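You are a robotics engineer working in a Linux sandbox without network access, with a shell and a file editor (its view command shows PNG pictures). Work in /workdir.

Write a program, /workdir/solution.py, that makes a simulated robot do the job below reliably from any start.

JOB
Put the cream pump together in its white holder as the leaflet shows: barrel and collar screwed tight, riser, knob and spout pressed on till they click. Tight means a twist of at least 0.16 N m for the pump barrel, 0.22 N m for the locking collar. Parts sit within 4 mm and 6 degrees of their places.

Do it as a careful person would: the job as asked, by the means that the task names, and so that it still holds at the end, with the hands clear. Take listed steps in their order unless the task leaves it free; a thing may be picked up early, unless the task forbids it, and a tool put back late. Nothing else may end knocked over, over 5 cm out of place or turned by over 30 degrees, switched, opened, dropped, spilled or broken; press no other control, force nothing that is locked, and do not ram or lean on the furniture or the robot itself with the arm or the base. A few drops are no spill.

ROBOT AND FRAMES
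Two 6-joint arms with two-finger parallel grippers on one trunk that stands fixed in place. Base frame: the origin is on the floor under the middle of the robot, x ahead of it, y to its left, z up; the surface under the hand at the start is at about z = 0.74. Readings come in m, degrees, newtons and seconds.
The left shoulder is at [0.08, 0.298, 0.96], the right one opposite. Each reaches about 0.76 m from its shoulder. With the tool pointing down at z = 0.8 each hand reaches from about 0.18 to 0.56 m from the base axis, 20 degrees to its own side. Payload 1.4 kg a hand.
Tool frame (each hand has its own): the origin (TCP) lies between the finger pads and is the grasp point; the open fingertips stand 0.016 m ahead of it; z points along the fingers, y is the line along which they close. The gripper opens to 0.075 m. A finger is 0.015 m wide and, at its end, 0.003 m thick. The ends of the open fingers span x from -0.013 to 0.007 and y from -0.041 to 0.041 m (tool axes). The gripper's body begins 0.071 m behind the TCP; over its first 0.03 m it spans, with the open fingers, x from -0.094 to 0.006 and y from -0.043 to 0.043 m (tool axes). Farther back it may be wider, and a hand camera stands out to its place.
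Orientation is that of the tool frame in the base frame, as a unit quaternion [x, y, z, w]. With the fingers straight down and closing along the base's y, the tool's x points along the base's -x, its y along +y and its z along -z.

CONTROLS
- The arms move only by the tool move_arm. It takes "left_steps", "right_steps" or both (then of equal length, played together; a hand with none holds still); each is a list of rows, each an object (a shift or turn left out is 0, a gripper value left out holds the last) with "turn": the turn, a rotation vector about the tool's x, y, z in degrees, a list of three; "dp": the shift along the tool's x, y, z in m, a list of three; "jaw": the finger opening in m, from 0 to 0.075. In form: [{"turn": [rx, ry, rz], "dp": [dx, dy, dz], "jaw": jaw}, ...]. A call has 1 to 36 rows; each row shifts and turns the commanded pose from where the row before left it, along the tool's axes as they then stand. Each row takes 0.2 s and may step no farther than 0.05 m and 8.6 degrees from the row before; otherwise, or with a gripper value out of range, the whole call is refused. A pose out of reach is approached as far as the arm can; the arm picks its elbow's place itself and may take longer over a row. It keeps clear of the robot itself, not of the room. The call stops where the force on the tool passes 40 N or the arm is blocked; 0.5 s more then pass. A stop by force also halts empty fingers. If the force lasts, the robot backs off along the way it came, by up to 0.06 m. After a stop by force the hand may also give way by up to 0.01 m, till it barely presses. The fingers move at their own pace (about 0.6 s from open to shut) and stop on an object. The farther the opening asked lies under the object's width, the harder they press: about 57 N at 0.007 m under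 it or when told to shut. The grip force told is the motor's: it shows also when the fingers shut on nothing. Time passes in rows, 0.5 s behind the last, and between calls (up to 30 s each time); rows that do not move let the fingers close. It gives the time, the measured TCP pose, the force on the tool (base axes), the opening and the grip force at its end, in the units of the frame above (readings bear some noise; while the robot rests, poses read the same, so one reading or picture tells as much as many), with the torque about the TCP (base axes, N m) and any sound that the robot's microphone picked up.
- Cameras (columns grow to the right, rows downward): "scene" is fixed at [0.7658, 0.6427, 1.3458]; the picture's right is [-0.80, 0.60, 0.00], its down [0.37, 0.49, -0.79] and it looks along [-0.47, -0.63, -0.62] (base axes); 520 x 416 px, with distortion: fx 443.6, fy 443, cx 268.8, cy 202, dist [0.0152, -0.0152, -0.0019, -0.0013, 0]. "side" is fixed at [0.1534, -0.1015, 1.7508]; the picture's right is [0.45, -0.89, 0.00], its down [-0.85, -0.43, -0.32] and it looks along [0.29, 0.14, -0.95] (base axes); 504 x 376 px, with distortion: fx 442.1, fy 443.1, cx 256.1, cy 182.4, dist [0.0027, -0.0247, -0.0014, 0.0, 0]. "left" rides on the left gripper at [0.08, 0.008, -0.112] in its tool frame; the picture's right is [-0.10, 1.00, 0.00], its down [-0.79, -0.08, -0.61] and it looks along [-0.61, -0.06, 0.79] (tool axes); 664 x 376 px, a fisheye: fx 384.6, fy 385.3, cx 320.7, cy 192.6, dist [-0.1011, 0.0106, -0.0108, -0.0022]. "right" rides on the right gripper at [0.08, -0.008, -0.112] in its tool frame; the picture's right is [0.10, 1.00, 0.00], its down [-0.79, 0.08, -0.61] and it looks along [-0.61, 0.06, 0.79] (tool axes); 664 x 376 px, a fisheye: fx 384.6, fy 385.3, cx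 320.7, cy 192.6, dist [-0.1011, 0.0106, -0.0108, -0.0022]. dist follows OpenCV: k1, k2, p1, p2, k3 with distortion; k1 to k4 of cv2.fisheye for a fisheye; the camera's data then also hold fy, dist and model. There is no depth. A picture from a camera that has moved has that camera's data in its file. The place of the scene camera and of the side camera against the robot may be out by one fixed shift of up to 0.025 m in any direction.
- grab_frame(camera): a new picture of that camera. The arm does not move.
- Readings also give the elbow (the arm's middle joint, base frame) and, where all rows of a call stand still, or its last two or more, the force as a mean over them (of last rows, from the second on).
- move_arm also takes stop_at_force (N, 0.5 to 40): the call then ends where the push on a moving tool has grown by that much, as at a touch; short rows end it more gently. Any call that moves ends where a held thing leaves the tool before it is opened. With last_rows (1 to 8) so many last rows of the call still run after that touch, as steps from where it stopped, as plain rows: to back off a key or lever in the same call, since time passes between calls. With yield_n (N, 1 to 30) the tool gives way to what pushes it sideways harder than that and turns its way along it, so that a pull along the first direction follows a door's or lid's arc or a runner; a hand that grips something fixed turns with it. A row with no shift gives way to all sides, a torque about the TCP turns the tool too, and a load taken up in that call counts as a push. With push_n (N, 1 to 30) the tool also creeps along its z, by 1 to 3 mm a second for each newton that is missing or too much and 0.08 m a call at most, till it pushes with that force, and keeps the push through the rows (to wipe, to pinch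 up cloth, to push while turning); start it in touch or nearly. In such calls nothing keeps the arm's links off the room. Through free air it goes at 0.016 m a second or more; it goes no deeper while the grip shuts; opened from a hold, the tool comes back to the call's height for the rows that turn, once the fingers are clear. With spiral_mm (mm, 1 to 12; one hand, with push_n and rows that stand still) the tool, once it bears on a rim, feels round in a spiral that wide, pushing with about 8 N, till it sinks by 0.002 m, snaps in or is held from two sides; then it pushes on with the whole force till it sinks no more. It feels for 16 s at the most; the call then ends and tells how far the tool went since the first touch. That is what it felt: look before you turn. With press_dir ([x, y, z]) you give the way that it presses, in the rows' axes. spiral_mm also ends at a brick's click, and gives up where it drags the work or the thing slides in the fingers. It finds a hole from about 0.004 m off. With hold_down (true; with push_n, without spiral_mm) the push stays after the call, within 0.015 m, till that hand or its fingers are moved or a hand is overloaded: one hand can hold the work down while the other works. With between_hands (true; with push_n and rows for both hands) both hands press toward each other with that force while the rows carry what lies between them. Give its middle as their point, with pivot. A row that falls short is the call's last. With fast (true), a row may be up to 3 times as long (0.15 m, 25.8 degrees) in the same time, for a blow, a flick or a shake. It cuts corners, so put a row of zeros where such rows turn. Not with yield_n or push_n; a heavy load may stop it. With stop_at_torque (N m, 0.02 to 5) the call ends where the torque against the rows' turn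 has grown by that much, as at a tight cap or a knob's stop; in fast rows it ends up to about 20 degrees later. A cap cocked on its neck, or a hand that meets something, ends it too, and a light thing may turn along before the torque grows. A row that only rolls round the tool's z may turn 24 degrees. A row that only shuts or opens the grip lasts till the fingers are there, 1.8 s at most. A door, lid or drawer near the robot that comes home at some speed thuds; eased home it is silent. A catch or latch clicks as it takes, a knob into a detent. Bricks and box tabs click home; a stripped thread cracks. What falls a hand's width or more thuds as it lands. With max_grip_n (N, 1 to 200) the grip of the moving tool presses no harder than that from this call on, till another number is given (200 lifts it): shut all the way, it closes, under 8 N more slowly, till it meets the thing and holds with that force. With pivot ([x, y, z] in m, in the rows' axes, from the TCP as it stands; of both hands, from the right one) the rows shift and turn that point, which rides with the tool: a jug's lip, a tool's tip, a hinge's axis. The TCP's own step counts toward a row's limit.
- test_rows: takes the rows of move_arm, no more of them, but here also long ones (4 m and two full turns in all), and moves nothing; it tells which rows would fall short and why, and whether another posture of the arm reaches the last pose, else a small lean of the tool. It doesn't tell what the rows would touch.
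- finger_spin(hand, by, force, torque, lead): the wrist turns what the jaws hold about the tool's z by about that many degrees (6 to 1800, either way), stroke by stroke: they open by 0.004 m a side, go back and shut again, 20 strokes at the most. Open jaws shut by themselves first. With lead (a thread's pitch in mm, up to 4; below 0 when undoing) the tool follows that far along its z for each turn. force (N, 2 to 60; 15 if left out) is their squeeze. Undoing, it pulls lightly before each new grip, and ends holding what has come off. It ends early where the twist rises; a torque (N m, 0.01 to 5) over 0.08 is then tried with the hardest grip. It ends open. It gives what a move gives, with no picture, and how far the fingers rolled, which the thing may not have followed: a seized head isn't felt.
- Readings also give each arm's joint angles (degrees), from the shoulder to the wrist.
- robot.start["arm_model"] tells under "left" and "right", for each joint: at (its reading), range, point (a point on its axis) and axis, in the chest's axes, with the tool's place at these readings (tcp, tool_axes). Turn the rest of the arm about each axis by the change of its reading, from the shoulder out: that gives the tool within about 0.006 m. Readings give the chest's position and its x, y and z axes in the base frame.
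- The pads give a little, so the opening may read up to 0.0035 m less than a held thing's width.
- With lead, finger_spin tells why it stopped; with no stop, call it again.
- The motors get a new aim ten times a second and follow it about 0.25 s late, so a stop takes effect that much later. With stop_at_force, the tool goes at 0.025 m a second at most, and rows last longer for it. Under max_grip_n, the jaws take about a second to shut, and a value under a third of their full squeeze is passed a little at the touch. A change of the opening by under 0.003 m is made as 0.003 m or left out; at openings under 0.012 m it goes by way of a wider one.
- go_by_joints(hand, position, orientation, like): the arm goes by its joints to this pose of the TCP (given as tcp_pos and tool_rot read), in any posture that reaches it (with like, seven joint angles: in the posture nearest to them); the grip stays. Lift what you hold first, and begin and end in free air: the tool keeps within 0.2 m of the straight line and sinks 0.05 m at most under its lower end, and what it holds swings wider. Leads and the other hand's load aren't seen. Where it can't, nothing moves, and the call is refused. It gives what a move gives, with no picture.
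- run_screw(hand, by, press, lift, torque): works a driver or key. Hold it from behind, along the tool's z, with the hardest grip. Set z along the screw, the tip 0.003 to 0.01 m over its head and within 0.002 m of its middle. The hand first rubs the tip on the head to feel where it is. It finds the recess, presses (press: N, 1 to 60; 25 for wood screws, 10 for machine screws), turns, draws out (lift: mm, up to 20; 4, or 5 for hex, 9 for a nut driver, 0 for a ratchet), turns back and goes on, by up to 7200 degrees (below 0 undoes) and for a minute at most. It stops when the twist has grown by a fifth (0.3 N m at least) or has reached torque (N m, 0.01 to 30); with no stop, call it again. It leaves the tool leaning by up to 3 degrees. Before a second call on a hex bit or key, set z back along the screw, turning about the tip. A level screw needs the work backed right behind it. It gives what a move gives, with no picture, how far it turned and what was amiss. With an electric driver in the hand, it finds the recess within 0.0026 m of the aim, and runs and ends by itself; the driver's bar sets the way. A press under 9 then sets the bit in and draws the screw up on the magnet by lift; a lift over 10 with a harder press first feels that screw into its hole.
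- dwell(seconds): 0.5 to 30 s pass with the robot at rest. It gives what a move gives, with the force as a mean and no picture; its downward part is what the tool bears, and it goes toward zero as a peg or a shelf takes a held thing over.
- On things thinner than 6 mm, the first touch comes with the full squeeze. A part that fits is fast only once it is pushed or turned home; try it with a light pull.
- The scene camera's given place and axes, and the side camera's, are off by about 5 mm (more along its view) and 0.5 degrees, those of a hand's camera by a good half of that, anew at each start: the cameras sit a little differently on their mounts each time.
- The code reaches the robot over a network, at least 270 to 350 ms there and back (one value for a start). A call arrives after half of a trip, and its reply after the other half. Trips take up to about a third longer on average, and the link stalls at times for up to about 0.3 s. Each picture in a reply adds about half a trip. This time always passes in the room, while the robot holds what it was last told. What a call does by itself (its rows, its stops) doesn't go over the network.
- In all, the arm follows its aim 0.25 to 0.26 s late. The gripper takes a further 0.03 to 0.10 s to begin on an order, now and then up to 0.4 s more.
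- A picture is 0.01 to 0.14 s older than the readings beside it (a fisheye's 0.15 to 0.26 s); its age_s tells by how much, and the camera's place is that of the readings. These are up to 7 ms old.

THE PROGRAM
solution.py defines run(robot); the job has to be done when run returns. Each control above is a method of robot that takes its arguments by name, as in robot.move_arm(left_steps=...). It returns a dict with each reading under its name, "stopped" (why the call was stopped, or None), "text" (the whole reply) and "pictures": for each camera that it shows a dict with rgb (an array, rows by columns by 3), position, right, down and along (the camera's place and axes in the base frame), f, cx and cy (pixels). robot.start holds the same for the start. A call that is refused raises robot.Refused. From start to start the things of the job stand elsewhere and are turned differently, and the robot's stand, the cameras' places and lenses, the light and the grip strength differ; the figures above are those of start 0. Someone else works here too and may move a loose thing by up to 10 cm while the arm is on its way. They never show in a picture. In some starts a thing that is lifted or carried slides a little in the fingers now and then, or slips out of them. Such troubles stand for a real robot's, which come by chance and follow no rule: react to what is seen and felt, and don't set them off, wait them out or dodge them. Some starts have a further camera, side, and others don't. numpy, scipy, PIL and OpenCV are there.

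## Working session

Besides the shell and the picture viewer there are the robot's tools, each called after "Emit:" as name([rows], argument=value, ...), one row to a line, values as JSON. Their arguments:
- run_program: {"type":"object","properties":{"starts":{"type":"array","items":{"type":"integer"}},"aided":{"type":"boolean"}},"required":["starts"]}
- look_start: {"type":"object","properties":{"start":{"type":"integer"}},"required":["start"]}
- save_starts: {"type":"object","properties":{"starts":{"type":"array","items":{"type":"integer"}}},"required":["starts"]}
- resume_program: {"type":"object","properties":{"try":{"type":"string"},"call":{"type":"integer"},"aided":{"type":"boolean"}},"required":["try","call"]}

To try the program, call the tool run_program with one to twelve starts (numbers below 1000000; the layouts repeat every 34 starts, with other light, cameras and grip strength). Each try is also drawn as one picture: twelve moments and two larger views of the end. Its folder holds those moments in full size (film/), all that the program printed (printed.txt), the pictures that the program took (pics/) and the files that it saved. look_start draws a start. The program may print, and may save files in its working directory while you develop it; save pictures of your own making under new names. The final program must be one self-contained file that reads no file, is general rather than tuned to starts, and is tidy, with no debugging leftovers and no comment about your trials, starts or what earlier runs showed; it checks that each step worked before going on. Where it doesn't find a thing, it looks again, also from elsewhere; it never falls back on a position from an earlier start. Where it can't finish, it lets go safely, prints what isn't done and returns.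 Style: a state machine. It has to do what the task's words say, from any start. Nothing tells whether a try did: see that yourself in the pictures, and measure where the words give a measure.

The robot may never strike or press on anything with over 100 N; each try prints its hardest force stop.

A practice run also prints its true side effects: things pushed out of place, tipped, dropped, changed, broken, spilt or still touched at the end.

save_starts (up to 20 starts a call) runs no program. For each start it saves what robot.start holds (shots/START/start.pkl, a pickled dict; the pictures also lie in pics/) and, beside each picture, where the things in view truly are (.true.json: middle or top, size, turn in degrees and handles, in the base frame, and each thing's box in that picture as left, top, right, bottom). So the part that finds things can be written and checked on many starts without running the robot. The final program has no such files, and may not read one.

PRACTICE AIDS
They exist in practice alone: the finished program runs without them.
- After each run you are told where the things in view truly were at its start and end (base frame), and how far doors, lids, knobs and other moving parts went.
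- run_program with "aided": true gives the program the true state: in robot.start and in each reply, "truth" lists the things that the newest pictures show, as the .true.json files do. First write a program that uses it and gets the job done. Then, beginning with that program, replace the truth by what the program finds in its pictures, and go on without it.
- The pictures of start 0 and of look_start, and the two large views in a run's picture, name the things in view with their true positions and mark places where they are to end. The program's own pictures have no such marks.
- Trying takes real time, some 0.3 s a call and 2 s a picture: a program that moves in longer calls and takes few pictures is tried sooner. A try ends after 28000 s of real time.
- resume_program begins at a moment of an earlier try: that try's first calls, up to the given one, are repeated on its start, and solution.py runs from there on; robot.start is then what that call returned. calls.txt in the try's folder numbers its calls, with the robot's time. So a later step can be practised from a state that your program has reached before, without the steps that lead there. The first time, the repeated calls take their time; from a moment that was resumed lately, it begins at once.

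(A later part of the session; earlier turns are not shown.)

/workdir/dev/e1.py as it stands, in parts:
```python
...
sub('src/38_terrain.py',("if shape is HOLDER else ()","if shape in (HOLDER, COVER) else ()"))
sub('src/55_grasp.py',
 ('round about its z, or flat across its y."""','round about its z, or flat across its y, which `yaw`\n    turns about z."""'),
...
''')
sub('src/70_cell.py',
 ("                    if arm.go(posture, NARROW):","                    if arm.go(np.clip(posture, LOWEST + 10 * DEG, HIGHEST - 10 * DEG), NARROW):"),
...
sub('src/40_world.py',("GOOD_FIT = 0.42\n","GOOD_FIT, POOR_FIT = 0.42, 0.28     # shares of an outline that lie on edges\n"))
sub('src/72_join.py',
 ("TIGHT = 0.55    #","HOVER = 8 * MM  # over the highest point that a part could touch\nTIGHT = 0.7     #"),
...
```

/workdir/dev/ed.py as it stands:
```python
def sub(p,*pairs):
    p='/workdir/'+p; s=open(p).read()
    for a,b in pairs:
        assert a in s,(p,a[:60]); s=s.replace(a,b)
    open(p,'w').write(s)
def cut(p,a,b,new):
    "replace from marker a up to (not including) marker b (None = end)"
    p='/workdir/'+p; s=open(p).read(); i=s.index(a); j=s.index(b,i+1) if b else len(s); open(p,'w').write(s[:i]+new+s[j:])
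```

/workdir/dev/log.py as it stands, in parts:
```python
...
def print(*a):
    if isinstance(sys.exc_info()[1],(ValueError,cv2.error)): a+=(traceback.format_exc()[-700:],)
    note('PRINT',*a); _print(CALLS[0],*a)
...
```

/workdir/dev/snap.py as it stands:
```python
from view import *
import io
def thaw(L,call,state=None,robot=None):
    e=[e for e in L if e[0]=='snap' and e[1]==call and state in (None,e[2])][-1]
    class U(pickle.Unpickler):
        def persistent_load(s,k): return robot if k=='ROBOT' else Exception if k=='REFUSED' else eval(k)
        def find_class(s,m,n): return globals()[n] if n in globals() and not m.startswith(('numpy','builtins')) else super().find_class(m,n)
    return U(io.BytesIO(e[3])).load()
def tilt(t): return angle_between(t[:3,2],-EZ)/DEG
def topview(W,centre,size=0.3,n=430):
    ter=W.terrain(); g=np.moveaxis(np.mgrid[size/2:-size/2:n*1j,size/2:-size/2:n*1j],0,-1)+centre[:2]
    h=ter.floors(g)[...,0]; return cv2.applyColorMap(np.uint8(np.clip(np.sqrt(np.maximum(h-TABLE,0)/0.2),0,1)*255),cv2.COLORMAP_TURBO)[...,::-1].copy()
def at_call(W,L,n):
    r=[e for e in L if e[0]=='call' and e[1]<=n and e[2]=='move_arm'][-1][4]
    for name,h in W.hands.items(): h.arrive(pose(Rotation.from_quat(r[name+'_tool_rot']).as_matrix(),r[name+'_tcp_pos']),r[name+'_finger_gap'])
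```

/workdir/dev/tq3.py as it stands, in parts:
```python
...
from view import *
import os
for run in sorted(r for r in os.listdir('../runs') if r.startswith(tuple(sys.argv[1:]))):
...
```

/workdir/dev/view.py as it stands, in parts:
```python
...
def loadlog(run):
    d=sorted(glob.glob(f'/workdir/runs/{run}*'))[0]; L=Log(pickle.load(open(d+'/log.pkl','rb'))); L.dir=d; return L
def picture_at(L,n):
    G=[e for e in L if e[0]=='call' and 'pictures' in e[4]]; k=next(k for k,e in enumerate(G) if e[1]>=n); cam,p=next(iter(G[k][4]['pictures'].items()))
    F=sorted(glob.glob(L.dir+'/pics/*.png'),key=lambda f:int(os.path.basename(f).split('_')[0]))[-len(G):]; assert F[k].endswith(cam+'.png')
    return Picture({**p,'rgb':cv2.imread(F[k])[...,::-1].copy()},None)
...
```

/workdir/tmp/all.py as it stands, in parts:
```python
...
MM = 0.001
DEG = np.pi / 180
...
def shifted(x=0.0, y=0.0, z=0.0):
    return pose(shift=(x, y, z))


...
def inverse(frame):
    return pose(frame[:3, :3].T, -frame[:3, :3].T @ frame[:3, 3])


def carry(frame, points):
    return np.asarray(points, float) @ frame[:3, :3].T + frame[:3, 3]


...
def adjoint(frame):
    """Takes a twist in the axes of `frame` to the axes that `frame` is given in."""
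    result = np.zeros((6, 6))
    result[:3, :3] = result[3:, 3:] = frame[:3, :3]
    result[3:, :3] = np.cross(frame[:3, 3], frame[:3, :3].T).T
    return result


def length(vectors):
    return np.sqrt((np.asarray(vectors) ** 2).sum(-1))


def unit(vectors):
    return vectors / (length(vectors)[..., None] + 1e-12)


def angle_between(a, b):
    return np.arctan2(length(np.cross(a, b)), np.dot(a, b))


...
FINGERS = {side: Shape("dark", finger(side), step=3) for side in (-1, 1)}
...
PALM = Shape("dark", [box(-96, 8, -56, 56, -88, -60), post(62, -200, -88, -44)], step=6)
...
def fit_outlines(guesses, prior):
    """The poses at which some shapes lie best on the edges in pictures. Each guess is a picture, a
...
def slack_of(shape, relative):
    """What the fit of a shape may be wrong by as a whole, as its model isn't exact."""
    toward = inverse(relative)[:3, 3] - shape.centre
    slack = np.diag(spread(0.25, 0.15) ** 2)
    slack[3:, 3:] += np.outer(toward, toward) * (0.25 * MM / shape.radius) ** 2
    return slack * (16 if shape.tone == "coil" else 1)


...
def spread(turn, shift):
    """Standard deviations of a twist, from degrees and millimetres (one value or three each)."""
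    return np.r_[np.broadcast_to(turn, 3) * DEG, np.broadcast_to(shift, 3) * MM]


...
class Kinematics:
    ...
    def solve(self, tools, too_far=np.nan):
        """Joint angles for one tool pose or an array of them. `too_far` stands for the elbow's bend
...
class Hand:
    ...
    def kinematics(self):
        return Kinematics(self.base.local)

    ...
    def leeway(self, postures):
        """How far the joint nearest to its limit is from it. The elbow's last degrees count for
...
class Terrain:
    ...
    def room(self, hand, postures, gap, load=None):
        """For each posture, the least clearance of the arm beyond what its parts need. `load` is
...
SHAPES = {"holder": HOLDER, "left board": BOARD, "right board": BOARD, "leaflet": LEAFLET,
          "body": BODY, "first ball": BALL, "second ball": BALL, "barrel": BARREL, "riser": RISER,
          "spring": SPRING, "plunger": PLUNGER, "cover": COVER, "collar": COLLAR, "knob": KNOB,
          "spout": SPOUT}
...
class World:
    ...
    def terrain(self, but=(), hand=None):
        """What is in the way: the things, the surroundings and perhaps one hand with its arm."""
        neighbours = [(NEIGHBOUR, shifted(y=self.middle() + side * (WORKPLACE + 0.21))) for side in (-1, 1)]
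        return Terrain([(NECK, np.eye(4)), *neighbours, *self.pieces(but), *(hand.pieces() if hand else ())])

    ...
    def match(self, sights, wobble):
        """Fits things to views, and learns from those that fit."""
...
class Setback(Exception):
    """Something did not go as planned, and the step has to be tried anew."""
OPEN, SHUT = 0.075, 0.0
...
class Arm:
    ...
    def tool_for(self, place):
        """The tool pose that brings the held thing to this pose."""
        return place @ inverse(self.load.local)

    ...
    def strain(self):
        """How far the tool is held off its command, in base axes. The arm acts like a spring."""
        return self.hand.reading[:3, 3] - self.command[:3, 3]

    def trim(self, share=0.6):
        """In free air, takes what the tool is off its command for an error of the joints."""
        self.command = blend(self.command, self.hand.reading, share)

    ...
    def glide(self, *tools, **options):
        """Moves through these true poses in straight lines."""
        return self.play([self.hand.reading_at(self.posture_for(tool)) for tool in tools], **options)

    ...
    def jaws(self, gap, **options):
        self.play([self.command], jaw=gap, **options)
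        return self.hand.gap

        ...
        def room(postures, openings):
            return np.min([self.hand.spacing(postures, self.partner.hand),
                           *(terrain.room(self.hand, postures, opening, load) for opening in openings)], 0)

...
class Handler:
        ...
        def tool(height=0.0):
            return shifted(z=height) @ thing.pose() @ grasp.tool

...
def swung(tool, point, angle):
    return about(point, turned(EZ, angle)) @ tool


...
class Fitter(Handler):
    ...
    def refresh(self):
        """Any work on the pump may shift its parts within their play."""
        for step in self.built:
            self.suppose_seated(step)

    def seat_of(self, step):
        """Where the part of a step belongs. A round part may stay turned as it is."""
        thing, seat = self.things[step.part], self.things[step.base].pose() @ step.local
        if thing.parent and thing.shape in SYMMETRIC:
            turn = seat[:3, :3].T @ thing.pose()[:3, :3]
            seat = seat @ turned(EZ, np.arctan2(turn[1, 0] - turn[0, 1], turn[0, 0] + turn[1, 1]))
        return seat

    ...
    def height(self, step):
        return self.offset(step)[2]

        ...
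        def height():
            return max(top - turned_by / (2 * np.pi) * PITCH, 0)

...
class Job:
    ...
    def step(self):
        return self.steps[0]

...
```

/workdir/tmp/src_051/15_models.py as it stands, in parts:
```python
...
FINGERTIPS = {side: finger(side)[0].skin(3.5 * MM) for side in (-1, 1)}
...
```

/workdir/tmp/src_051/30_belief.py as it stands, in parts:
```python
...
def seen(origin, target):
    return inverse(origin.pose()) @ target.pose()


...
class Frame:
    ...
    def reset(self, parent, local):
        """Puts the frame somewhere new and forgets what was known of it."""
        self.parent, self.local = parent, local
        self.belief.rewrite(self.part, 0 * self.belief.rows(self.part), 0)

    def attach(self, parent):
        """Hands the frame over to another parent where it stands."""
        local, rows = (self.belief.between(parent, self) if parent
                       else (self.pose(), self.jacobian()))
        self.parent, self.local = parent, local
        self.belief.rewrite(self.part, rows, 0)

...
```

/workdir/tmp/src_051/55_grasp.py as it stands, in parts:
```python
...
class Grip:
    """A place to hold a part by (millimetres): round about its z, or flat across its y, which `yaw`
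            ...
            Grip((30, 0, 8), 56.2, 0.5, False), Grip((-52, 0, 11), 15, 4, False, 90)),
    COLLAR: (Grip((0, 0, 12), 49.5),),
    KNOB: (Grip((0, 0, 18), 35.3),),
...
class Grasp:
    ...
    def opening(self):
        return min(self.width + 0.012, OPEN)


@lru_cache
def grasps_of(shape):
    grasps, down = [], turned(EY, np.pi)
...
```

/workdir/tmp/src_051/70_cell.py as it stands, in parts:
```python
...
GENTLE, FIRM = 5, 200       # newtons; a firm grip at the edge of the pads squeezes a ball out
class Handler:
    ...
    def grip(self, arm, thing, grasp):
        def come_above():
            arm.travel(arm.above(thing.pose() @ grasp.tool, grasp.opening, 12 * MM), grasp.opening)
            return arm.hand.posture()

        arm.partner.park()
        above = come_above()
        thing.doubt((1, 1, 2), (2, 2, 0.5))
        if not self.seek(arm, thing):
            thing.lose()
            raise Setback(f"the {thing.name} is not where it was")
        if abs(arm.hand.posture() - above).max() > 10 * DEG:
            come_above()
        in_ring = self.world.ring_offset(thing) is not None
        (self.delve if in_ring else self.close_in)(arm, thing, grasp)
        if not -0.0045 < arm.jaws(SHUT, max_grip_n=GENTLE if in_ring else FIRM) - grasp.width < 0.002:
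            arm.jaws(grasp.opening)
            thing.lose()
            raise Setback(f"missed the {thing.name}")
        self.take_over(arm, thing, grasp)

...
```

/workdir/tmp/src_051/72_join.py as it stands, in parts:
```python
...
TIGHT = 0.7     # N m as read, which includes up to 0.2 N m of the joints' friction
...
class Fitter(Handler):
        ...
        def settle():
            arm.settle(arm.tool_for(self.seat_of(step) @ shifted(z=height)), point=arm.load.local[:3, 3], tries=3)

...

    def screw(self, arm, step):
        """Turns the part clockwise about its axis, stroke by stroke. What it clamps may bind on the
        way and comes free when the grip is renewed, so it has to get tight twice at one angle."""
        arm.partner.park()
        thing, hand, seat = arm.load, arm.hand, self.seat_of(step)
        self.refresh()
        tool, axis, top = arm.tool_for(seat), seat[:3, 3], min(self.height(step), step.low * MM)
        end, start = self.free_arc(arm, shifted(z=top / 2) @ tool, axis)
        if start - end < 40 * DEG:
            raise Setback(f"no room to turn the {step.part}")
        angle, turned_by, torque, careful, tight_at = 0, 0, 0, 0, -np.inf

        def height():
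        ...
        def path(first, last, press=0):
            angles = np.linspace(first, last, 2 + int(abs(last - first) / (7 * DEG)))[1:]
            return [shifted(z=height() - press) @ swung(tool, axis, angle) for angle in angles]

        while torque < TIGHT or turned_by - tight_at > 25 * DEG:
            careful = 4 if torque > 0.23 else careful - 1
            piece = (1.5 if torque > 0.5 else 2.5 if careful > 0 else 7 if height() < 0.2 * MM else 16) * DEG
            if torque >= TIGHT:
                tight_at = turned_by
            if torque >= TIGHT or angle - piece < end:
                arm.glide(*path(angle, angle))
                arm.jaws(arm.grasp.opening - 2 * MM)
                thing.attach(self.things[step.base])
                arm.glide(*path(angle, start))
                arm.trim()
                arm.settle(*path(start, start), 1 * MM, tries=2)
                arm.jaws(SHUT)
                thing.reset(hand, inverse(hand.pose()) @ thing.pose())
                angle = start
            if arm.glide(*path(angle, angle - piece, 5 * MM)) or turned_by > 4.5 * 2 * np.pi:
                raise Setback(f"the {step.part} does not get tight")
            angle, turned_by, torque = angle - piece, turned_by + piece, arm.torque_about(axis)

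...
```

```bash
cd /workdir/dev && cat > c1.py <<'EOF'
from snap import *
import os
for run in sorted(r for r in os.listdir('../runs') if r.startswith(tuple(sys.argv[1:]))):
    try: L=loadlog(run)
    except Exception: continue
    for e in L:
        if e[0]=='snap' and e[2]=='fasten':
            job=thaw(L,e[1],'fasten')
            if job.step.means!='screw': continue
            F=job.fitter; arm=job.arm; st=job.step; F.refresh(); arm.partner.hand.joints=arm.partner.parking
            for n in F.built: pass
            seat=F.seat_of(st); tool=arm.tool_for(seat); axis=seat[:3,3]; top=min(F.height(st),st.low*MM)
            ter=F.world.terrain([arm.load]); angles=np.arange(-150,151,5)*DEG
            ps=arm.hand.kinematics.solve(np.array([swung(tool,axis,a) for a in angles])); ok=arm.hand.leeway(ps)>3*DEG
            r=ter.room(arm.hand,ps[ok],arm.grasp.opening-2*MM)
            tips=np.vstack([carry(tool@shifted(y=s*arm.grasp.width/2),FINGERTIPS[s]) for s in FINGERTIPS])
            C=[c for c in L if c[0]=='call' and c[1]>e[1] and c[2]=='move_arm']; end=next(n[1] for n in L if n[0]=='note' and n[1]>e[1] and n[2].startswith('=='))
            back=[c for c in C if c[1]<=end and len(c[3].get(arm.name+'_steps',[]))>6]
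            print(run[4:],st.part,'tilt %.0f'%tilt(tool),'tip z %.1f'%((tips[:,2].min()-seat[2,3])/MM),'room %.1f'%(r.min()/MM),'back Fz',[round(c[4][arm.name+'_force'][2]) for c in back][-4:],'Tz',[c[4][arm.name+'_wrist_torque'][2] for c in back][-3:])
EOF
sed -i 's/^import os/import os\nfrom lib import */' c1.py; python c1.py 051 2>&1 | tail -30; sed -n 1,58p ../src/15_models.py
```

```text
start109 barrel tilt 71 tip z 43.9 room 0.5 back Fz [1, 2, 2, 2] Tz [0.01, 0.01, -0.02]
start109 collar tilt 30 tip z 1.8 room 1.5 back Fz [-2, 0, -2, -1] Tz [-0.04, -0.02, -0.07]
start110 barrel tilt 61 tip z 58.3 room 11.3 back Fz [-1, 0, 0, 0] Tz [-0.05, -0.03, -0.06]
start110 collar tilt 19 tip z 1.3 room 0.9 back Fz [0, 0, 4, 15] Tz [0.0, -0.07, -3.28]
start110 collar tilt 20 tip z 5.0 room 4.6 back Fz [-1] Tz [-0.07]
start112 barrel tilt 60 tip z 63.2 room 2.7 back Fz [0, 0, 1, 1] Tz [-0.05, -0.05, -0.05]
start112 collar tilt 29 tip z 3.5 room 2.6 back Fz [-2, 0, 0, -1] Tz [-0.03, -0.04, -0.04]
start113 barrel tilt 61 tip z 59.5 room 20.0 back Fz [1, 1] Tz [-0.05, -0.03]
start113 barrel tilt 10 tip z 56.7 room 20.0 back Fz [0, 0, -1, 0] Tz [-0.02, -0.07, -0.04]
start113 collar tilt 19 tip z 2.0 room 1.6 back Fz [0, -1, 0, 0] Tz [-0.1, -0.08, -0.06]
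start114 barrel tilt 61 tip z 59.1 room 20.0 back Fz [1, 1, 1, 0] Tz [-0.01, -0.03, -0.03]
start114 collar tilt 39 tip z 3.8 room 0.5 back Fz [3, 2, 0, 1] Tz [-0.06, -0.09, -0.12]
start115 barrel tilt 30 tip z 37.0 room 15.6 back Fz [0, 1, 0, 0] Tz [-0.03, -0.05, -0.07]
start115 collar tilt 39 tip z 5.3 room 0.5 back Fz [-2, -2, -2, -1] Tz [-0.08, -0.09, -0.08]
start122 barrel tilt 61 tip z 52.4 room -5.8 back Fz [0, 0, 1, 2] Tz [-0.06, -0.04, 0.01]
start122 collar tilt 16 tip z 0.2 room -0.8 back Fz [] Tz []
start122 collar tilt 10 tip z 7.7 room 4.5 back Fz [0, 0, -1, -1] Tz [-0.04, -0.03, -0.04]
start123 barrel tilt 10 tip z 56.4 room 20.0 back Fz [-2, -2, 0, 0] Tz [-0.06, -0.04, -0.07]
start123 collar tilt 2 tip z 3.8 room 1.2 back Fz [-3, 0, -1, -2] Tz [-0.07, -0.04, -0.06]
start125 barrel tilt 70 tip z 61.5 room 13.3 back Fz [2, 2, 2, 2] Tz [0.0, 0.01, 0.0]
start125 collar tilt 19 tip z 3.4 room 3.0 back Fz [-1, -1, -2, -1] Tz [-0.06, -0.04, -0.07]
start130 barrel tilt 71 tip z 63.6 room 10.9 back Fz [2, 0, 0, 2] Tz [-0.03, 0.0, -0.01]
start130 collar tilt 46 tip z 1.1 room -4.7 back Fz [-1, -1, 0, 0] Tz [-0.08, -0.04, -0.08]
start132 barrel tilt 61 tip z 61.5 room 20.0 back Fz [1, 1, 0, 0] Tz [0.02, 0.0, 0.01]
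start132 collar tilt 13 tip z 3.3 room 2.9 back Fz [-1, 0, 1, -1] Tz [-0.06, -0.04, -0.04]
# The parts stand on z = 0. Holder, body and cover have x toward the riser's end.
BARREL_X, RISER_X = -29.0, 35.0

HOLDER = Shape("plain", [box(-72, 72, -42.6, 42.6, -7, 0), box(-66.8, 8.8, -38.3, 38.3, 0, 10),
                         box(8.8, 66.8, -30.2, 30.2, 0, 10)],
               [box(-55.6, -2.4, -26.7, 26.7, 0, 10), box(-2.4, 55.6, -18.7, 18.7, 0, 10)], step=3)
POCKET = Shape("dark", [box(-58, 0, -29, 29, 9, 10), box(0, 58, -21, 21, 9, 10)], step=6)      # its mouth
BODY = Shape("dark", [box(-55, -3.2, -25.9, 25.9, 0, 20.2), box(-3.2, 55, -18, 18, 0, 20.2),
                      post(32.6, 20.2, 30.4, BARREL_X), post(31.8, 20.2, 41.5, RISER_X)],
             [post(16.3, 16, 30.4, BARREL_X), post(22.7, 22, 41.5, RISER_X)])
BALL = Shape("chrome", [Sphere(14, 7)], step=1.2)
BARREL = Shape("plain", [post(41.2, 0, 85.4), post(34.1, 85.4, 101)],
               [post(34, 0, 12), post(29.5, 12, 101)])
RISER = Shape("plain", [post(22, 0, 108.6), post(15.9, 108.6, 121.2)], [post(9.3, 0, 121.2)])
SPRING = Shape("coil", [post(24, 0, 55)])
PLUNGER = Shape("plain", [post(25.6, 0, 13.6), post(13.9, 13.6, 64.8), post(8, 64.8, 75)],
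                marks=[post(25.6, 4.7, 8.8)])
COVER = Shape("plain", [box(-59.3, 60.7, -28.1, 28.1, 9.5, 12.9), box(-59.3, 60.7, -28.1, -25.3, 0, 9.5),
                        box(-59.3, 60.7, 25.3, 28.1, 0, 9.5)],
              [post(diameter, *span, x) for diameter, x in ((34.9, BARREL_X), (23.9, RISER_X))
               for span in ((9.5, 12.9), (0, 9.5))])
COLLAR = Shape("dark", [post(49.5, 0, 20.4)], [post(35, 0, 16.5), post(15.4, 16.5, 20.4)])
KNOB = Shape("red", [post(28.6, 0, 14.2), post(35.3, 14.2, 22.3)])
SPOUT = Shape("dark", [post(24.4, 0, 27.4), Cylinder(10.3, (0, 0, 22), (0, -52.6, 22)),
                       Cylinder(10.3, (0, -50.6, 22), (0, -56, 15.4)), post(10.3, 7.6, 17.4, 0, -56)])

PLATE = box(-120, 120, -100, 100, -8, 0)
BOARD = Shape("blue", [PLATE], step=6)
RING = (-10, 57)        # a rest on the left board that a ball can lie in
LEFT_RESTS = Shape("plain", [post(14, 0, 16, 65, 57), post(36.5, 0, 9.5, *RING),
                             post(14, 0, 8, -85, 57), post(14, 0, 8, -85, 17)],
                   [post(27, 0, 9.5, *RING)])
RIGHT_RESTS = Shape("plain", [post(31, 0, 20, 0, 50), post(22, 0, 16, 75, 75),
                              box(65, 85, 35, 41, 0, 31)])
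SCREWS = Shape("plain", [post(8, -1, 0.5, 66, y) for y in (-36.6, 36.6)])
LEAFLET = Shape("plain", [Hull(rectangle(-210, 210, -96, 96, 0), rectangle(-210, 210, -2, 2, 265))],
                step=12)
CHEST = Shape("dark", [box(0, 166, -440, 440, 800, 860)], step=12)
NECK = Shape("dark", [post(100, 860, 1300)], step=12)
NEIGHBOUR = Shape("plain", [box(200, 900, -150, 150, 740, 850)], step=50)       # the work of others


def finger(side, opening=0.0):
    """The solids of one finger in the tool's axes."""
    levels = [(-6.1, 5.9, 0, 2.75, 16), (-28.7, 5.5, 0.7, 7.6, -9.8), (-39.1, 5.3, 1.6, 12.3, -21),
              (-57.4, 6, 3.2, 17.1, -34), (-95, 6.7, 3.2, 22.2, -48.5), (-95, 7.4, 4, 24.9, -62)]
    faces = [rectangle(x0, x1, side * (y0 + opening / 2), side * (y1 + opening / 2), z)
             for x0, x1, y0, y1, z in levels]
    return [Hull(a, b) for a, b in zip(faces, faces[1:])]


FINGERS = {side: Shape("dark", finger(side), step=3) for side in (-1, 1)}
FINGERTIPS = {side: finger(side)[0].skin(3.5 * MM) for side in (-1, 1)}
PALM = Shape("dark", [box(-96, 8, -56, 56, -88, -60), post(62, -200, -88, -44)], step=6)
CAMERA = Shape("dark", [box(-14, 70, -10, 10, -126, -112), box(64, 98, -20, 20, -132, -98)], step=4)
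LINKS = {1: Shape("plain", [post(90, 70, 290)], step=15),
         2: Shape("plain", [Cylinder(90, (-30, 0, 0), (-60, 0, 245))], step=12),
         3: Shape("dark", [box(-92, 34, -36, 36, -34, 106)], step=8)}
```

```bash
cd /workdir/dev && python - <<'EOF'
from ed import *
sub('src/55_grasp.py',('COLLAR: (Grip((0, 0, 12), 49.5),),','COLLAR: (Grip((0, 0, 14), 49.5),),'),
('''        return min(self.width + 0.012, OPEN)
''','''        return min(self.width + 0.012, OPEN)

    def holds_at(self, gap):
        return -0.0045 < gap - self.width < 0.002
'''))
sub('src/70_cell.py',('''        if not -0.0045 < arm.jaws(SHUT, max_grip_n=GENTLE if in_ring else FIRM) - grasp.width < 0.002:
''','''        if not grasp.holds_at(arm.jaws(SHUT, max_grip_n=GENTLE if in_ring else FIRM)):
'''))
cut('src/72_join.py','''            if torque >= TIGHT or angle - piece < end:
''','''            if arm.glide(*path(angle, angle - piece, 5 * MM))''','''            if torque >= TIGHT or angle - piece < end:
                arm.glide(*path(angle, angle))
                self.grip_anew(arm, step, path(angle, start))
                angle = start
''')
sub('src/72_join.py',('''    def screw(self, arm, step):
''','''    def grip_anew(self, arm, step, tools):
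        """Opens the fingers, swings them back a little above these poses, and shuts them in the last."""
        thing = arm.load
        arm.jaws(arm.grasp.opening - 2 * MM)
        thing.attach(self.things[step.base])
        if arm.glide(*(shifted(z=3 * MM) @ tool for tool in tools)) or length(arm.strain()) > 8 * MM:
            raise Setback(f"the {arm.name} hand met something")
        arm.trim()
        arm.settle(tools[-1], 1 * MM, tries=2)
        if not arm.grasp.holds_at(arm.jaws(SHUT)):
            raise Setback(f"missed the {thing.name}")
        thing.reset(arm.hand, seen(arm.hand, thing))

    def screw(self, arm, step):
'''),('thing, hand, seat = arm.load, arm.hand, self.seat_of(step)','seat = self.seat_of(step)'))
EOF
grep -n "def seen" -A4 ../src/30_belief.py; sed -n '/def screw/,/def press/p' ../src/72_join.py; awk '$1>=270 && $1<=345' ../runs/051_start125/notes.txt | cut -c1-190 | head -60
```

```text
10:def seen(origin, target):
11-    return inverse(origin.pose()) @ target.pose()
12-
13-
14-class Belief:
    def screw(self, arm, step):
        """Turns the part clockwise about its axis, stroke by stroke. What it clamps may bind on the
        way and comes free when the grip is renewed, so it has to get tight twice at one angle."""
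        arm.partner.park()
        seat = self.seat_of(step)
        self.refresh()
        tool, axis, top = arm.tool_for(seat), seat[:3, 3], min(self.height(step), step.low * MM)
        end, start = self.free_arc(arm, shifted(z=top / 2) @ tool, axis)
        if start - end < 40 * DEG:
            raise Setback(f"no room to turn the {step.part}")
        angle, turned_by, torque, careful, tight_at = 0, 0, 0, 0, -np.inf

        def height():
            return max(top - turned_by / (2 * np.pi) * PITCH, 0)

        def path(first, last, press=0):
            angles = np.linspace(first, last, 2 + int(abs(last - first) / (7 * DEG)))[1:]
            return [shifted(z=height() - press) @ swung(tool, axis, angle) for angle in angles]

        while torque < TIGHT or turned_by - tight_at > 25 * DEG:
            careful = 4 if torque > 0.23 else careful - 1
            piece = (1.5 if torque > 0.5 else 2.5 if careful > 0 else 7 if height() < 0.2 * MM else 16) * DEG
            if torque >= TIGHT:
                tight_at = turned_by
            if torque >= TIGHT or angle - piece < end:
                arm.glide(*path(angle, angle))
                self.grip_anew(arm, step, path(angle, start))
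                angle = start
            if arm.glide(*path(angle, angle - piece, 5 * MM)) or turned_by > 4.5 * 2 * np.pi:
                raise Setback(f"the {step.part} does not get tight")
            angle, turned_by, torque = angle - piece, turned_by + piece, arm.torque_about(axis)

    def press(self, arm, step):
281   < screw None [-3.  -1.3  0.   4.9 -8.   8.8] strain [3.1 1.8 4.8] F [ 1. -8.  1.] gap 39.3
281 == check barrel t=563 cpu=90 mem=345
286   < watch left True
287     look l body 0.61/39 barrel 0.61/114 [  0.3  -0.6   0.  -28.    0.9  20.2]
287   < measure True [ 0.3 -0.6 -0.   1.   0.9  0. ] strain [-0.3  0.3  0.4] F [-0. -0.  2.] gap 74.9
287 == advance barrel t=578 cpu=92 mem=345
287 PRINT The barrel is in place.
287 == plan riser t=578 cpu=92 mem=345
287   plan riser [ 448. -305.  811.] t0 y-105 | right cost 1.1 at [ 0.  0. 94.] tilt 20>20 seat
287 == fetch riser t=578 cpu=94 mem=345
290     look r riser 0.59/60 riser [ 449. -305.  811.] t1 y-105
292     look r riser 0.67/81 riser [ 450. -305.  811.] t1 y-105
294     look r riser 0.65/87 riser [ 450. -305.  811.] t1 y-105
296   < grip strain [ 0.5 -0.5 -0.5] F [-4.  1.  0.] gap 20.5 off [ 0.1  0.  -0.1  0.3 -0.5  0.4]
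298     look r riser 0.42/83 [145.7 -84.  -25.6  32.5   0.   92.8]
298     NOT SEEN
298 == insert riser t=603 cpu=96 mem=345
300     look r riser 0.44/84 [144.1 -83.5 -29.5  37.5  -0.9  92.1]
301     look r body 0.55/31 riser 0.44/85 [-0.4 -4.8  0.5 59.2  5.5 61.1]
302   < watch left True
303     look l body 0.57/48 riser 0.59/34 [ 0.2 -5.4  0.6 59.5  5.7 61.4]
304 PRINT Setback: the right hand met something.
304 == recover riser t=620 cpu=97 mem=345
306     look r riser 0.42/81 [142.5 -82.9 -33.7  43.8  -2.2  90.7]
307 PRINT Setback: the right hand met something.
307 == recover riser t=626 cpu=98 mem=345
309     look r riser 0.30/86 [142.5 -82.9 -33.7  43.8  -2.2  90.7]
319     look r riser 0.08/57 riser [ 452. -308.  816.] t1 y-106
319     NOT SEEN
319 == survey riser t=644 cpu=99 mem=345
```

```bash
cd /workdir/dev && python view.py 051_start125 294,298,300,303,306,309 riser 330 && python - <<'EOF'
from view import *
L=loadlog('051_start125')
for e in L:
    if e[0]=='call' and 294<=e[1]<=320 and e[2]=='move_arm':
        r=e[4]; rows=e[3].get('right_steps')
        if rows: print(e[1],len(rows),np.round(r['right_joint angles']).astype(int),np.round(r['right_force']),r['right_wrist_torque'],r['right_finger_gap'],r['right_tcp_pos'])
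EOF
cat view.py | head -50
```

```text
295 1 [ -2  22   0 110  27  84 -12] [-0. -1.  2.] [-0.06, 0.06, 0.04] 0.034 [0.448, -0.3048, 0.8473]
296 1 [ -2  22   0 110  27  84 -12] [-4.  1.  0.] [-0.05, -0.07, -0.03] 0.0205 [0.4483, -0.3053, 0.8467]
297 3 [ -2  20   0 106  33  84 -12] [ 0.  0. -4.] [-0.05, -0.09, -0.03] 0.0208 [0.4478, -0.3051, 0.8716]
299 10 [29 27  0 88 44 91  3] [-5. -6. -2.] [-0.22, -0.16, 0.08] 0.0205 [0.4413, -0.0928, 0.9093]
304 2 [29 26  0 92 39 90  3] [7. 0. 2.] [-0.41, -0.05, -0.05] 0.0205 [0.4412, -0.087, 0.8988]
305 11 [ -2  18   0 110  30  78  -9] [ 2. -1. 10.] [-0.03, 0.24, -0.05] 0.0205 [0.4437, -0.2889, 0.8703]
307 2 [ -4  17   0 115  18  77  -9] [ 1.  4. 11.] [0.23, 0.26, -0.18] 0.0205 [0.4625, -0.2941, 0.8646]
308 6 [ -4  16   0 114  24  80 -11] [-0. -0.  1.] [0.06, 0.0, 0.03] 0.0205 [0.4472, -0.305, 0.8695]
310 4 [ -5   5   0 142 -18  76 -10] [4. 2. 2.] [0.07, 0.31, -0.07] 0.0205 [0.4426, -0.3023, 0.866]
311 1 [ -5   4   0 143 -18  78 -11] [ 2.  0. -0.] [0.11, 0.1, 0.03] 0.0205 [0.443, -0.3082, 0.8658]
312 1 [ -5   4   0 143 -18  79 -11] [ 3. -0. -1.] [0.09, -0.03, 0.02] 0.0205 [0.4425, -0.3088, 0.8663]
313 2 [ -5   4   0 143 -18  79 -11] [-0.  0.  2.] [0.06, 0.15, -0.02] 0.0205 [0.4422, -0.3089, 0.8655]
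314 2 [ -5   5   0 143 -19  79 -11] [-0.  0.  5.] [0.03, 0.24, -0.02] 0.0205 [0.4428, -0.309, 0.8648]
315 2 [ -5   5   0 143 -20  79 -11] [-4.  1.  6.] [0.02, 0.25, -0.09] 0.0205 [0.444, -0.3083, 0.8644]
316 1 [ -5   5   0 143 -20  79 -11] [-1.  1. -4.] [0.02, -0.09, -0.06] 0.0205 [0.4445, -0.3095, 0.8653]
317 1 [ -5   5   0 143 -20  79 -11] [ 4.  0. -1.] [0.04, 0.06, 0.01] 0.0314 [0.4442, -0.3098, 0.865]
318 4 [ -5  -2   0 139  -9  80 -11] [ 1.  0. -3.] [0.0, -0.07, 0.02] 0.0314 [0.445, -0.3111, 0.9065]
"view.py RUN call[,call..] [thing|-] [size]: overlays of logged fits (red=before, green/magenta=after)"
from lib import *
class Log(list): pass
def loadlog(run):
    d=sorted(glob.glob(f'/workdir/runs/{run}*'))[0]; L=Log(pickle.load(open(d+'/log.pkl','rb'))); L.dir=d; return L
def picture_at(L,n):
    G=[e for e in L if e[0]=='call' and 'pictures' in e[4]]; k=next(k for k,e in enumerate(G) if e[1]>=n); cam,p=next(iter(G[k][4]['pictures'].items()))
    F=sorted(glob.glob(L.dir+'/pics/*.png'),key=lambda f:int(os.path.basename(f).split('_')[0]))[-len(G):]; assert F[k].endswith(cam+'.png')
    return Picture({**p,'rgb':cv2.imread(F[k])[...,::-1].copy()},None)
def draw(L,n,focus=None,size=None,px=480,plain=False):
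    n=next(e[1] for e in L if e[0]=='call' and e[1]>=n and 'pictures' in e[4]); p=picture_at(L,n); F=[e for e in L if e[0]=='fit' and e[1]==n]
    lab=f'{n} '+' '.join(f'{e[3][:6]}:{e[6]:.2f}' for e in F)
    if not F: return p.rgb,lab
    hand=inverse(F[0][8])@F[0][10]; scr=[(PALM,hand)]+[(FINGERS[s],hand@shifted(y=s*F[0][9]/2)) for s in (-1,1)]
    e=next((e for e in F if e[3]==focus),F[-1]); sh=SHAPES[e[3]]
    if focus=='-':
        im=cv2.resize(p.rgb,None,fx=1.4,fy=1.4,interpolation=cv2.INTER_CUBIC)
        for e in F:
            o=seen_outline(p,SHAPES[e[3]],e[5],scr)
            for u in (p.project(carry(e[5],o.points))+.5)*1.4-.5: cv2.circle(im,tuple((u*16).astype(int)),12,(0,255,0) if e[6]>0.4 else (255,0,0),-1,cv2.LINE_AA,4)
        return im,lab
    return zoom(p,carry(e[5],sh.centre),size or sh.radius*2.3,px,[] if plain else [(SHAPES[f[3]],f[5]) for f in F],scr+[(SHAPES[f[3]],f[5]) for f in F],F[0][8][2,:3],0.7),lab
if __name__=='__main__':
    L=loadlog(sys.argv[1]); focus=sys.argv[3] if len(sys.argv)>3 else None; size=float(sys.argv[4]) if len(sys.argv)>4 else None
    R=[draw(L,int(n.rstrip('p')),focus,size,plain=n.endswith('p')) for n in sys.argv[2].split(',')]
    grid([r[0] for r in R],2 if focus=='-' else 4,'/workdir/tmp/a.png',1,[r[1] for r in R])
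```

```bash
cd /workdir/dev && python view.py 051_start125 294,298,300,303,306,309 - 
```

```text
(no output)
```

View /workdir/tmp/a.png

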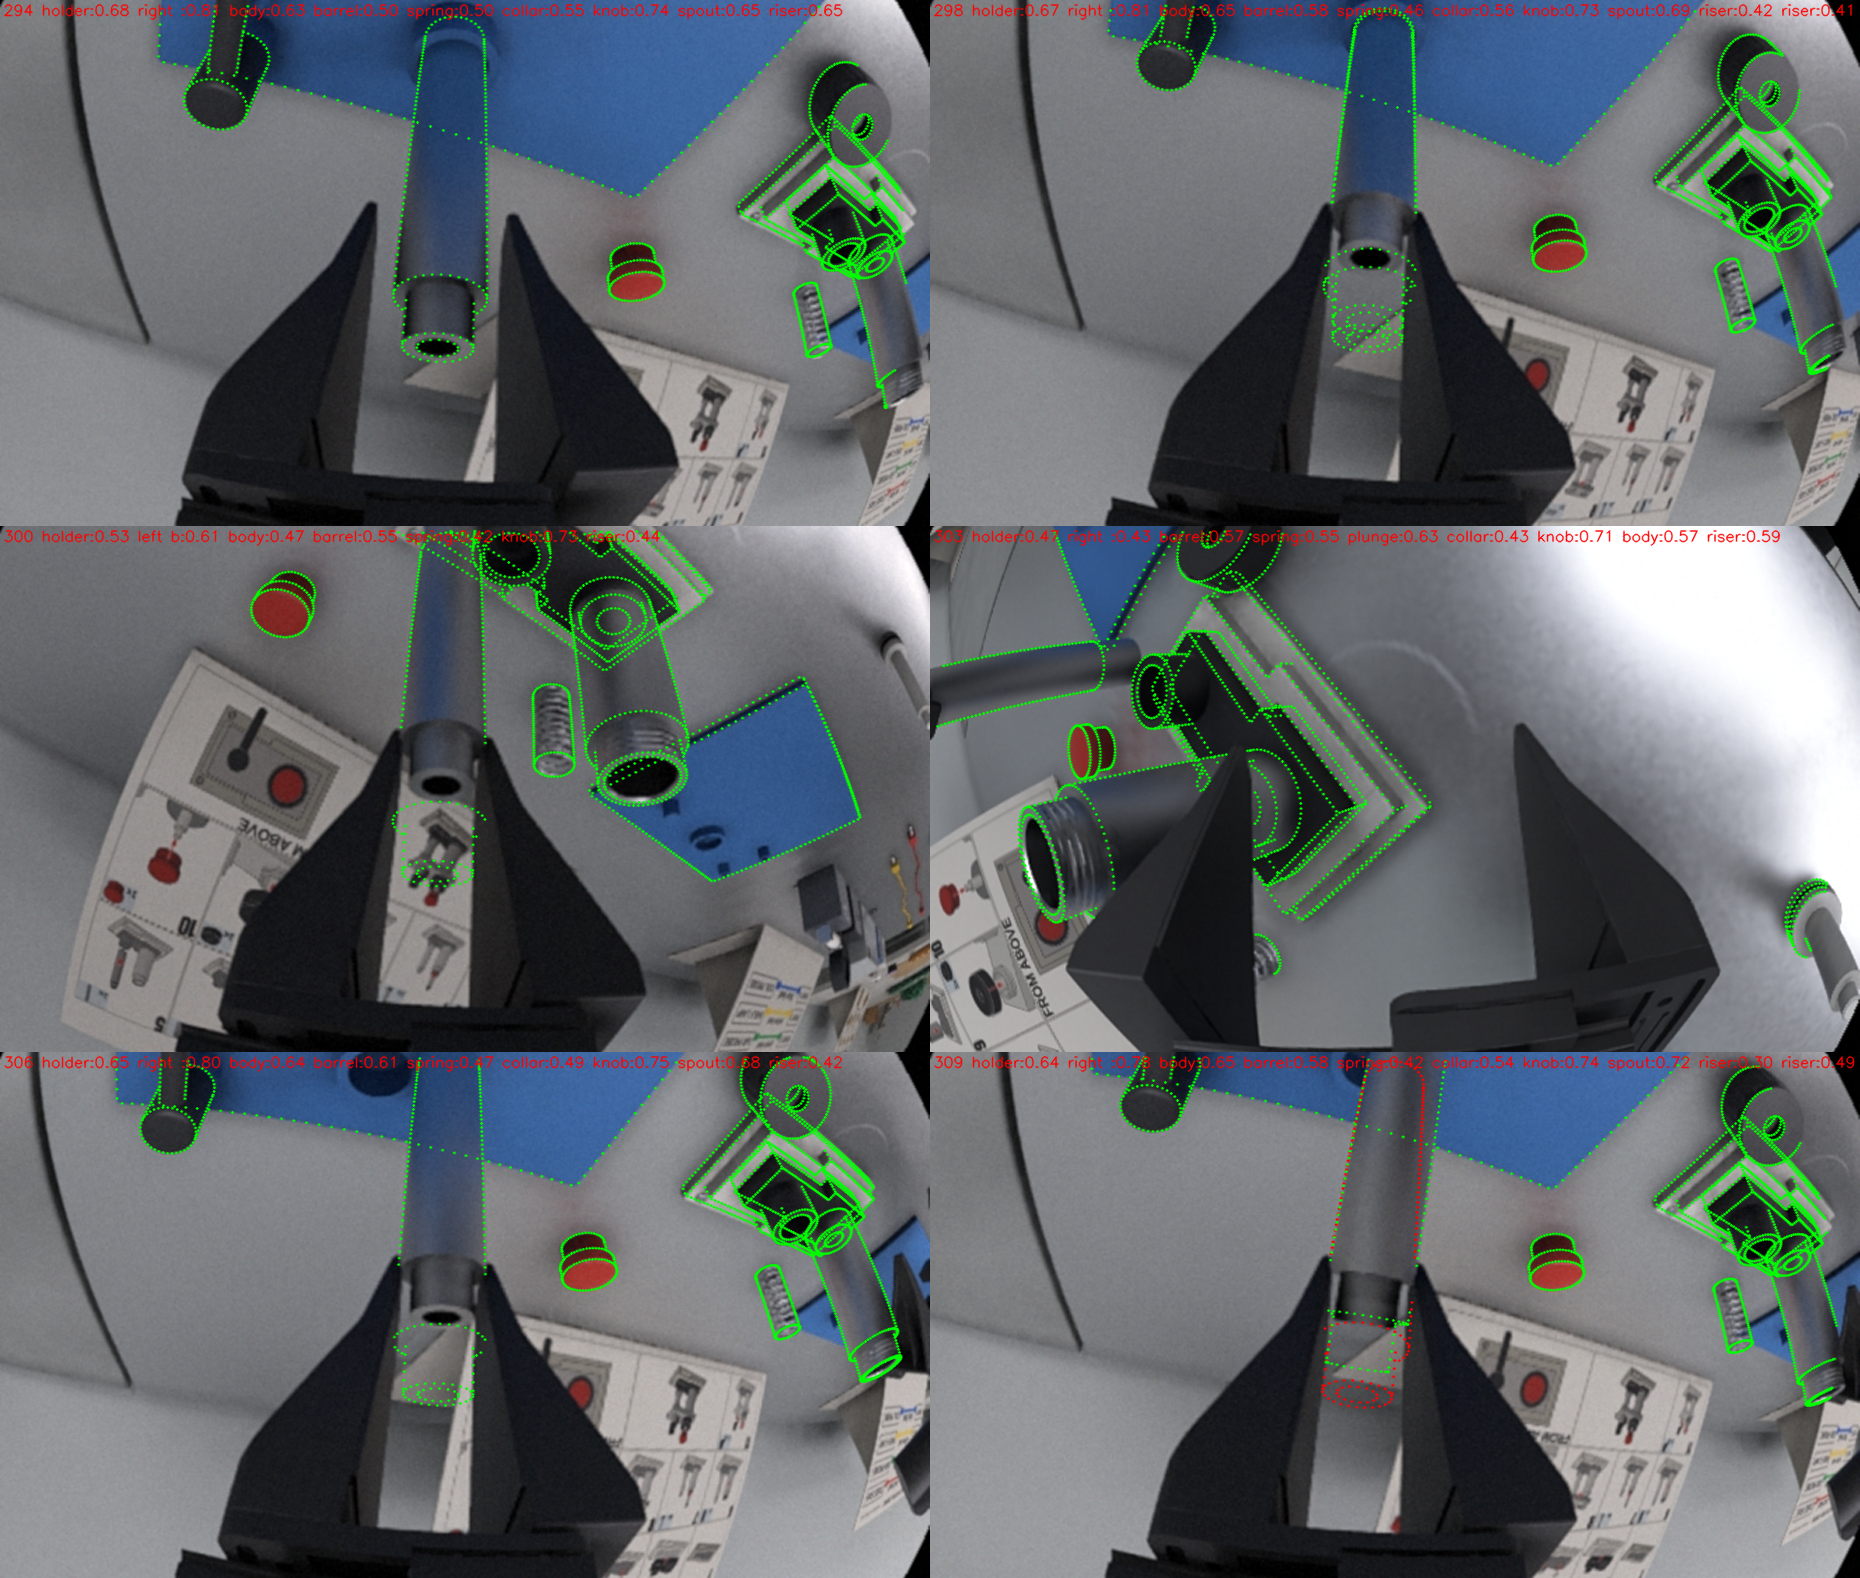

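```bash
cd /workdir/dev && cat > c2.py <<'EOF'
"slides of held things: for each hold check, the share for slides 0..32 mm"
from view import *
import os,re
out=[]
for run in sorted(r for r in os.listdir('../runs') if r.startswith(tuple(sys.argv[1:]))):
    try: L=loadlog(run)
    except Exception: continue
    for n in L:
        if n[0]=='note' and re.match(r'^    look [lr] [a-z ]+ [\d.]+/\d+ \[',n[2]):
            p=picture_at(L,n[1]); name=re.match(r'^    look [lr] ([a-z ]+) ',n[2]).group(1)
            e=next(e for e in L if e[0]=='fit' and e[1]==n[1] and e[3]==name); sh=SHAPES[name]
            hand=inverse(e[8])@e[10]; scr=[(PALM,hand)]+[(FINGERS[s],hand@shifted(y=s*e[9]/2)) for s in (-1,1)]
            down=-e[8][2,:3]; down=unit(down-hand[:3,1]*(down@hand[:3,1]))
            res=[]
            for s in range(0,33,4):
                rel=shifted(*down*s*MM)@e[4]; A=adjoint(inverse(rel)@hand)
                prior=A@np.diag(spread((0.5,2.5,0.5),(2.5,0.3,2.5))**2)@A.T+slack_of(sh,rel)
                f,=fit_outlines([(p,sh,rel,scr)],prior)
                res.append((f.support,f.expected,(carry(f.relative,sh.centre)-carry(e[4],sh.centre))@down/MM,angle_between(f.relative[:3,2],e[4][:3,2])/DEG))
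            out.append((run,n[1],name,e[6],np.array(res)))
    print(run,len(out),end='; ',flush=True)
pickle.dump(out,open('/workdir/tmp/slides_%s.pkl'%sys.argv[1],'wb'))
EOF
(timeout 560 python c2.py 051 > /dev/null 2>../tmp/e1.txt &); timeout 560 python c2.py 041 2>&1 | tail -3; cat ../tmp/e1.txt
```

```text
041_start102 23; 041_start103 46; 041_start104 70; 041_start105 100; 041_start106 124; 041_start107 149; 041_start111 175; 041_start116 197; 041_start127 223; 041_start129 251; 041_start131 255; 041_start133 281; 
```

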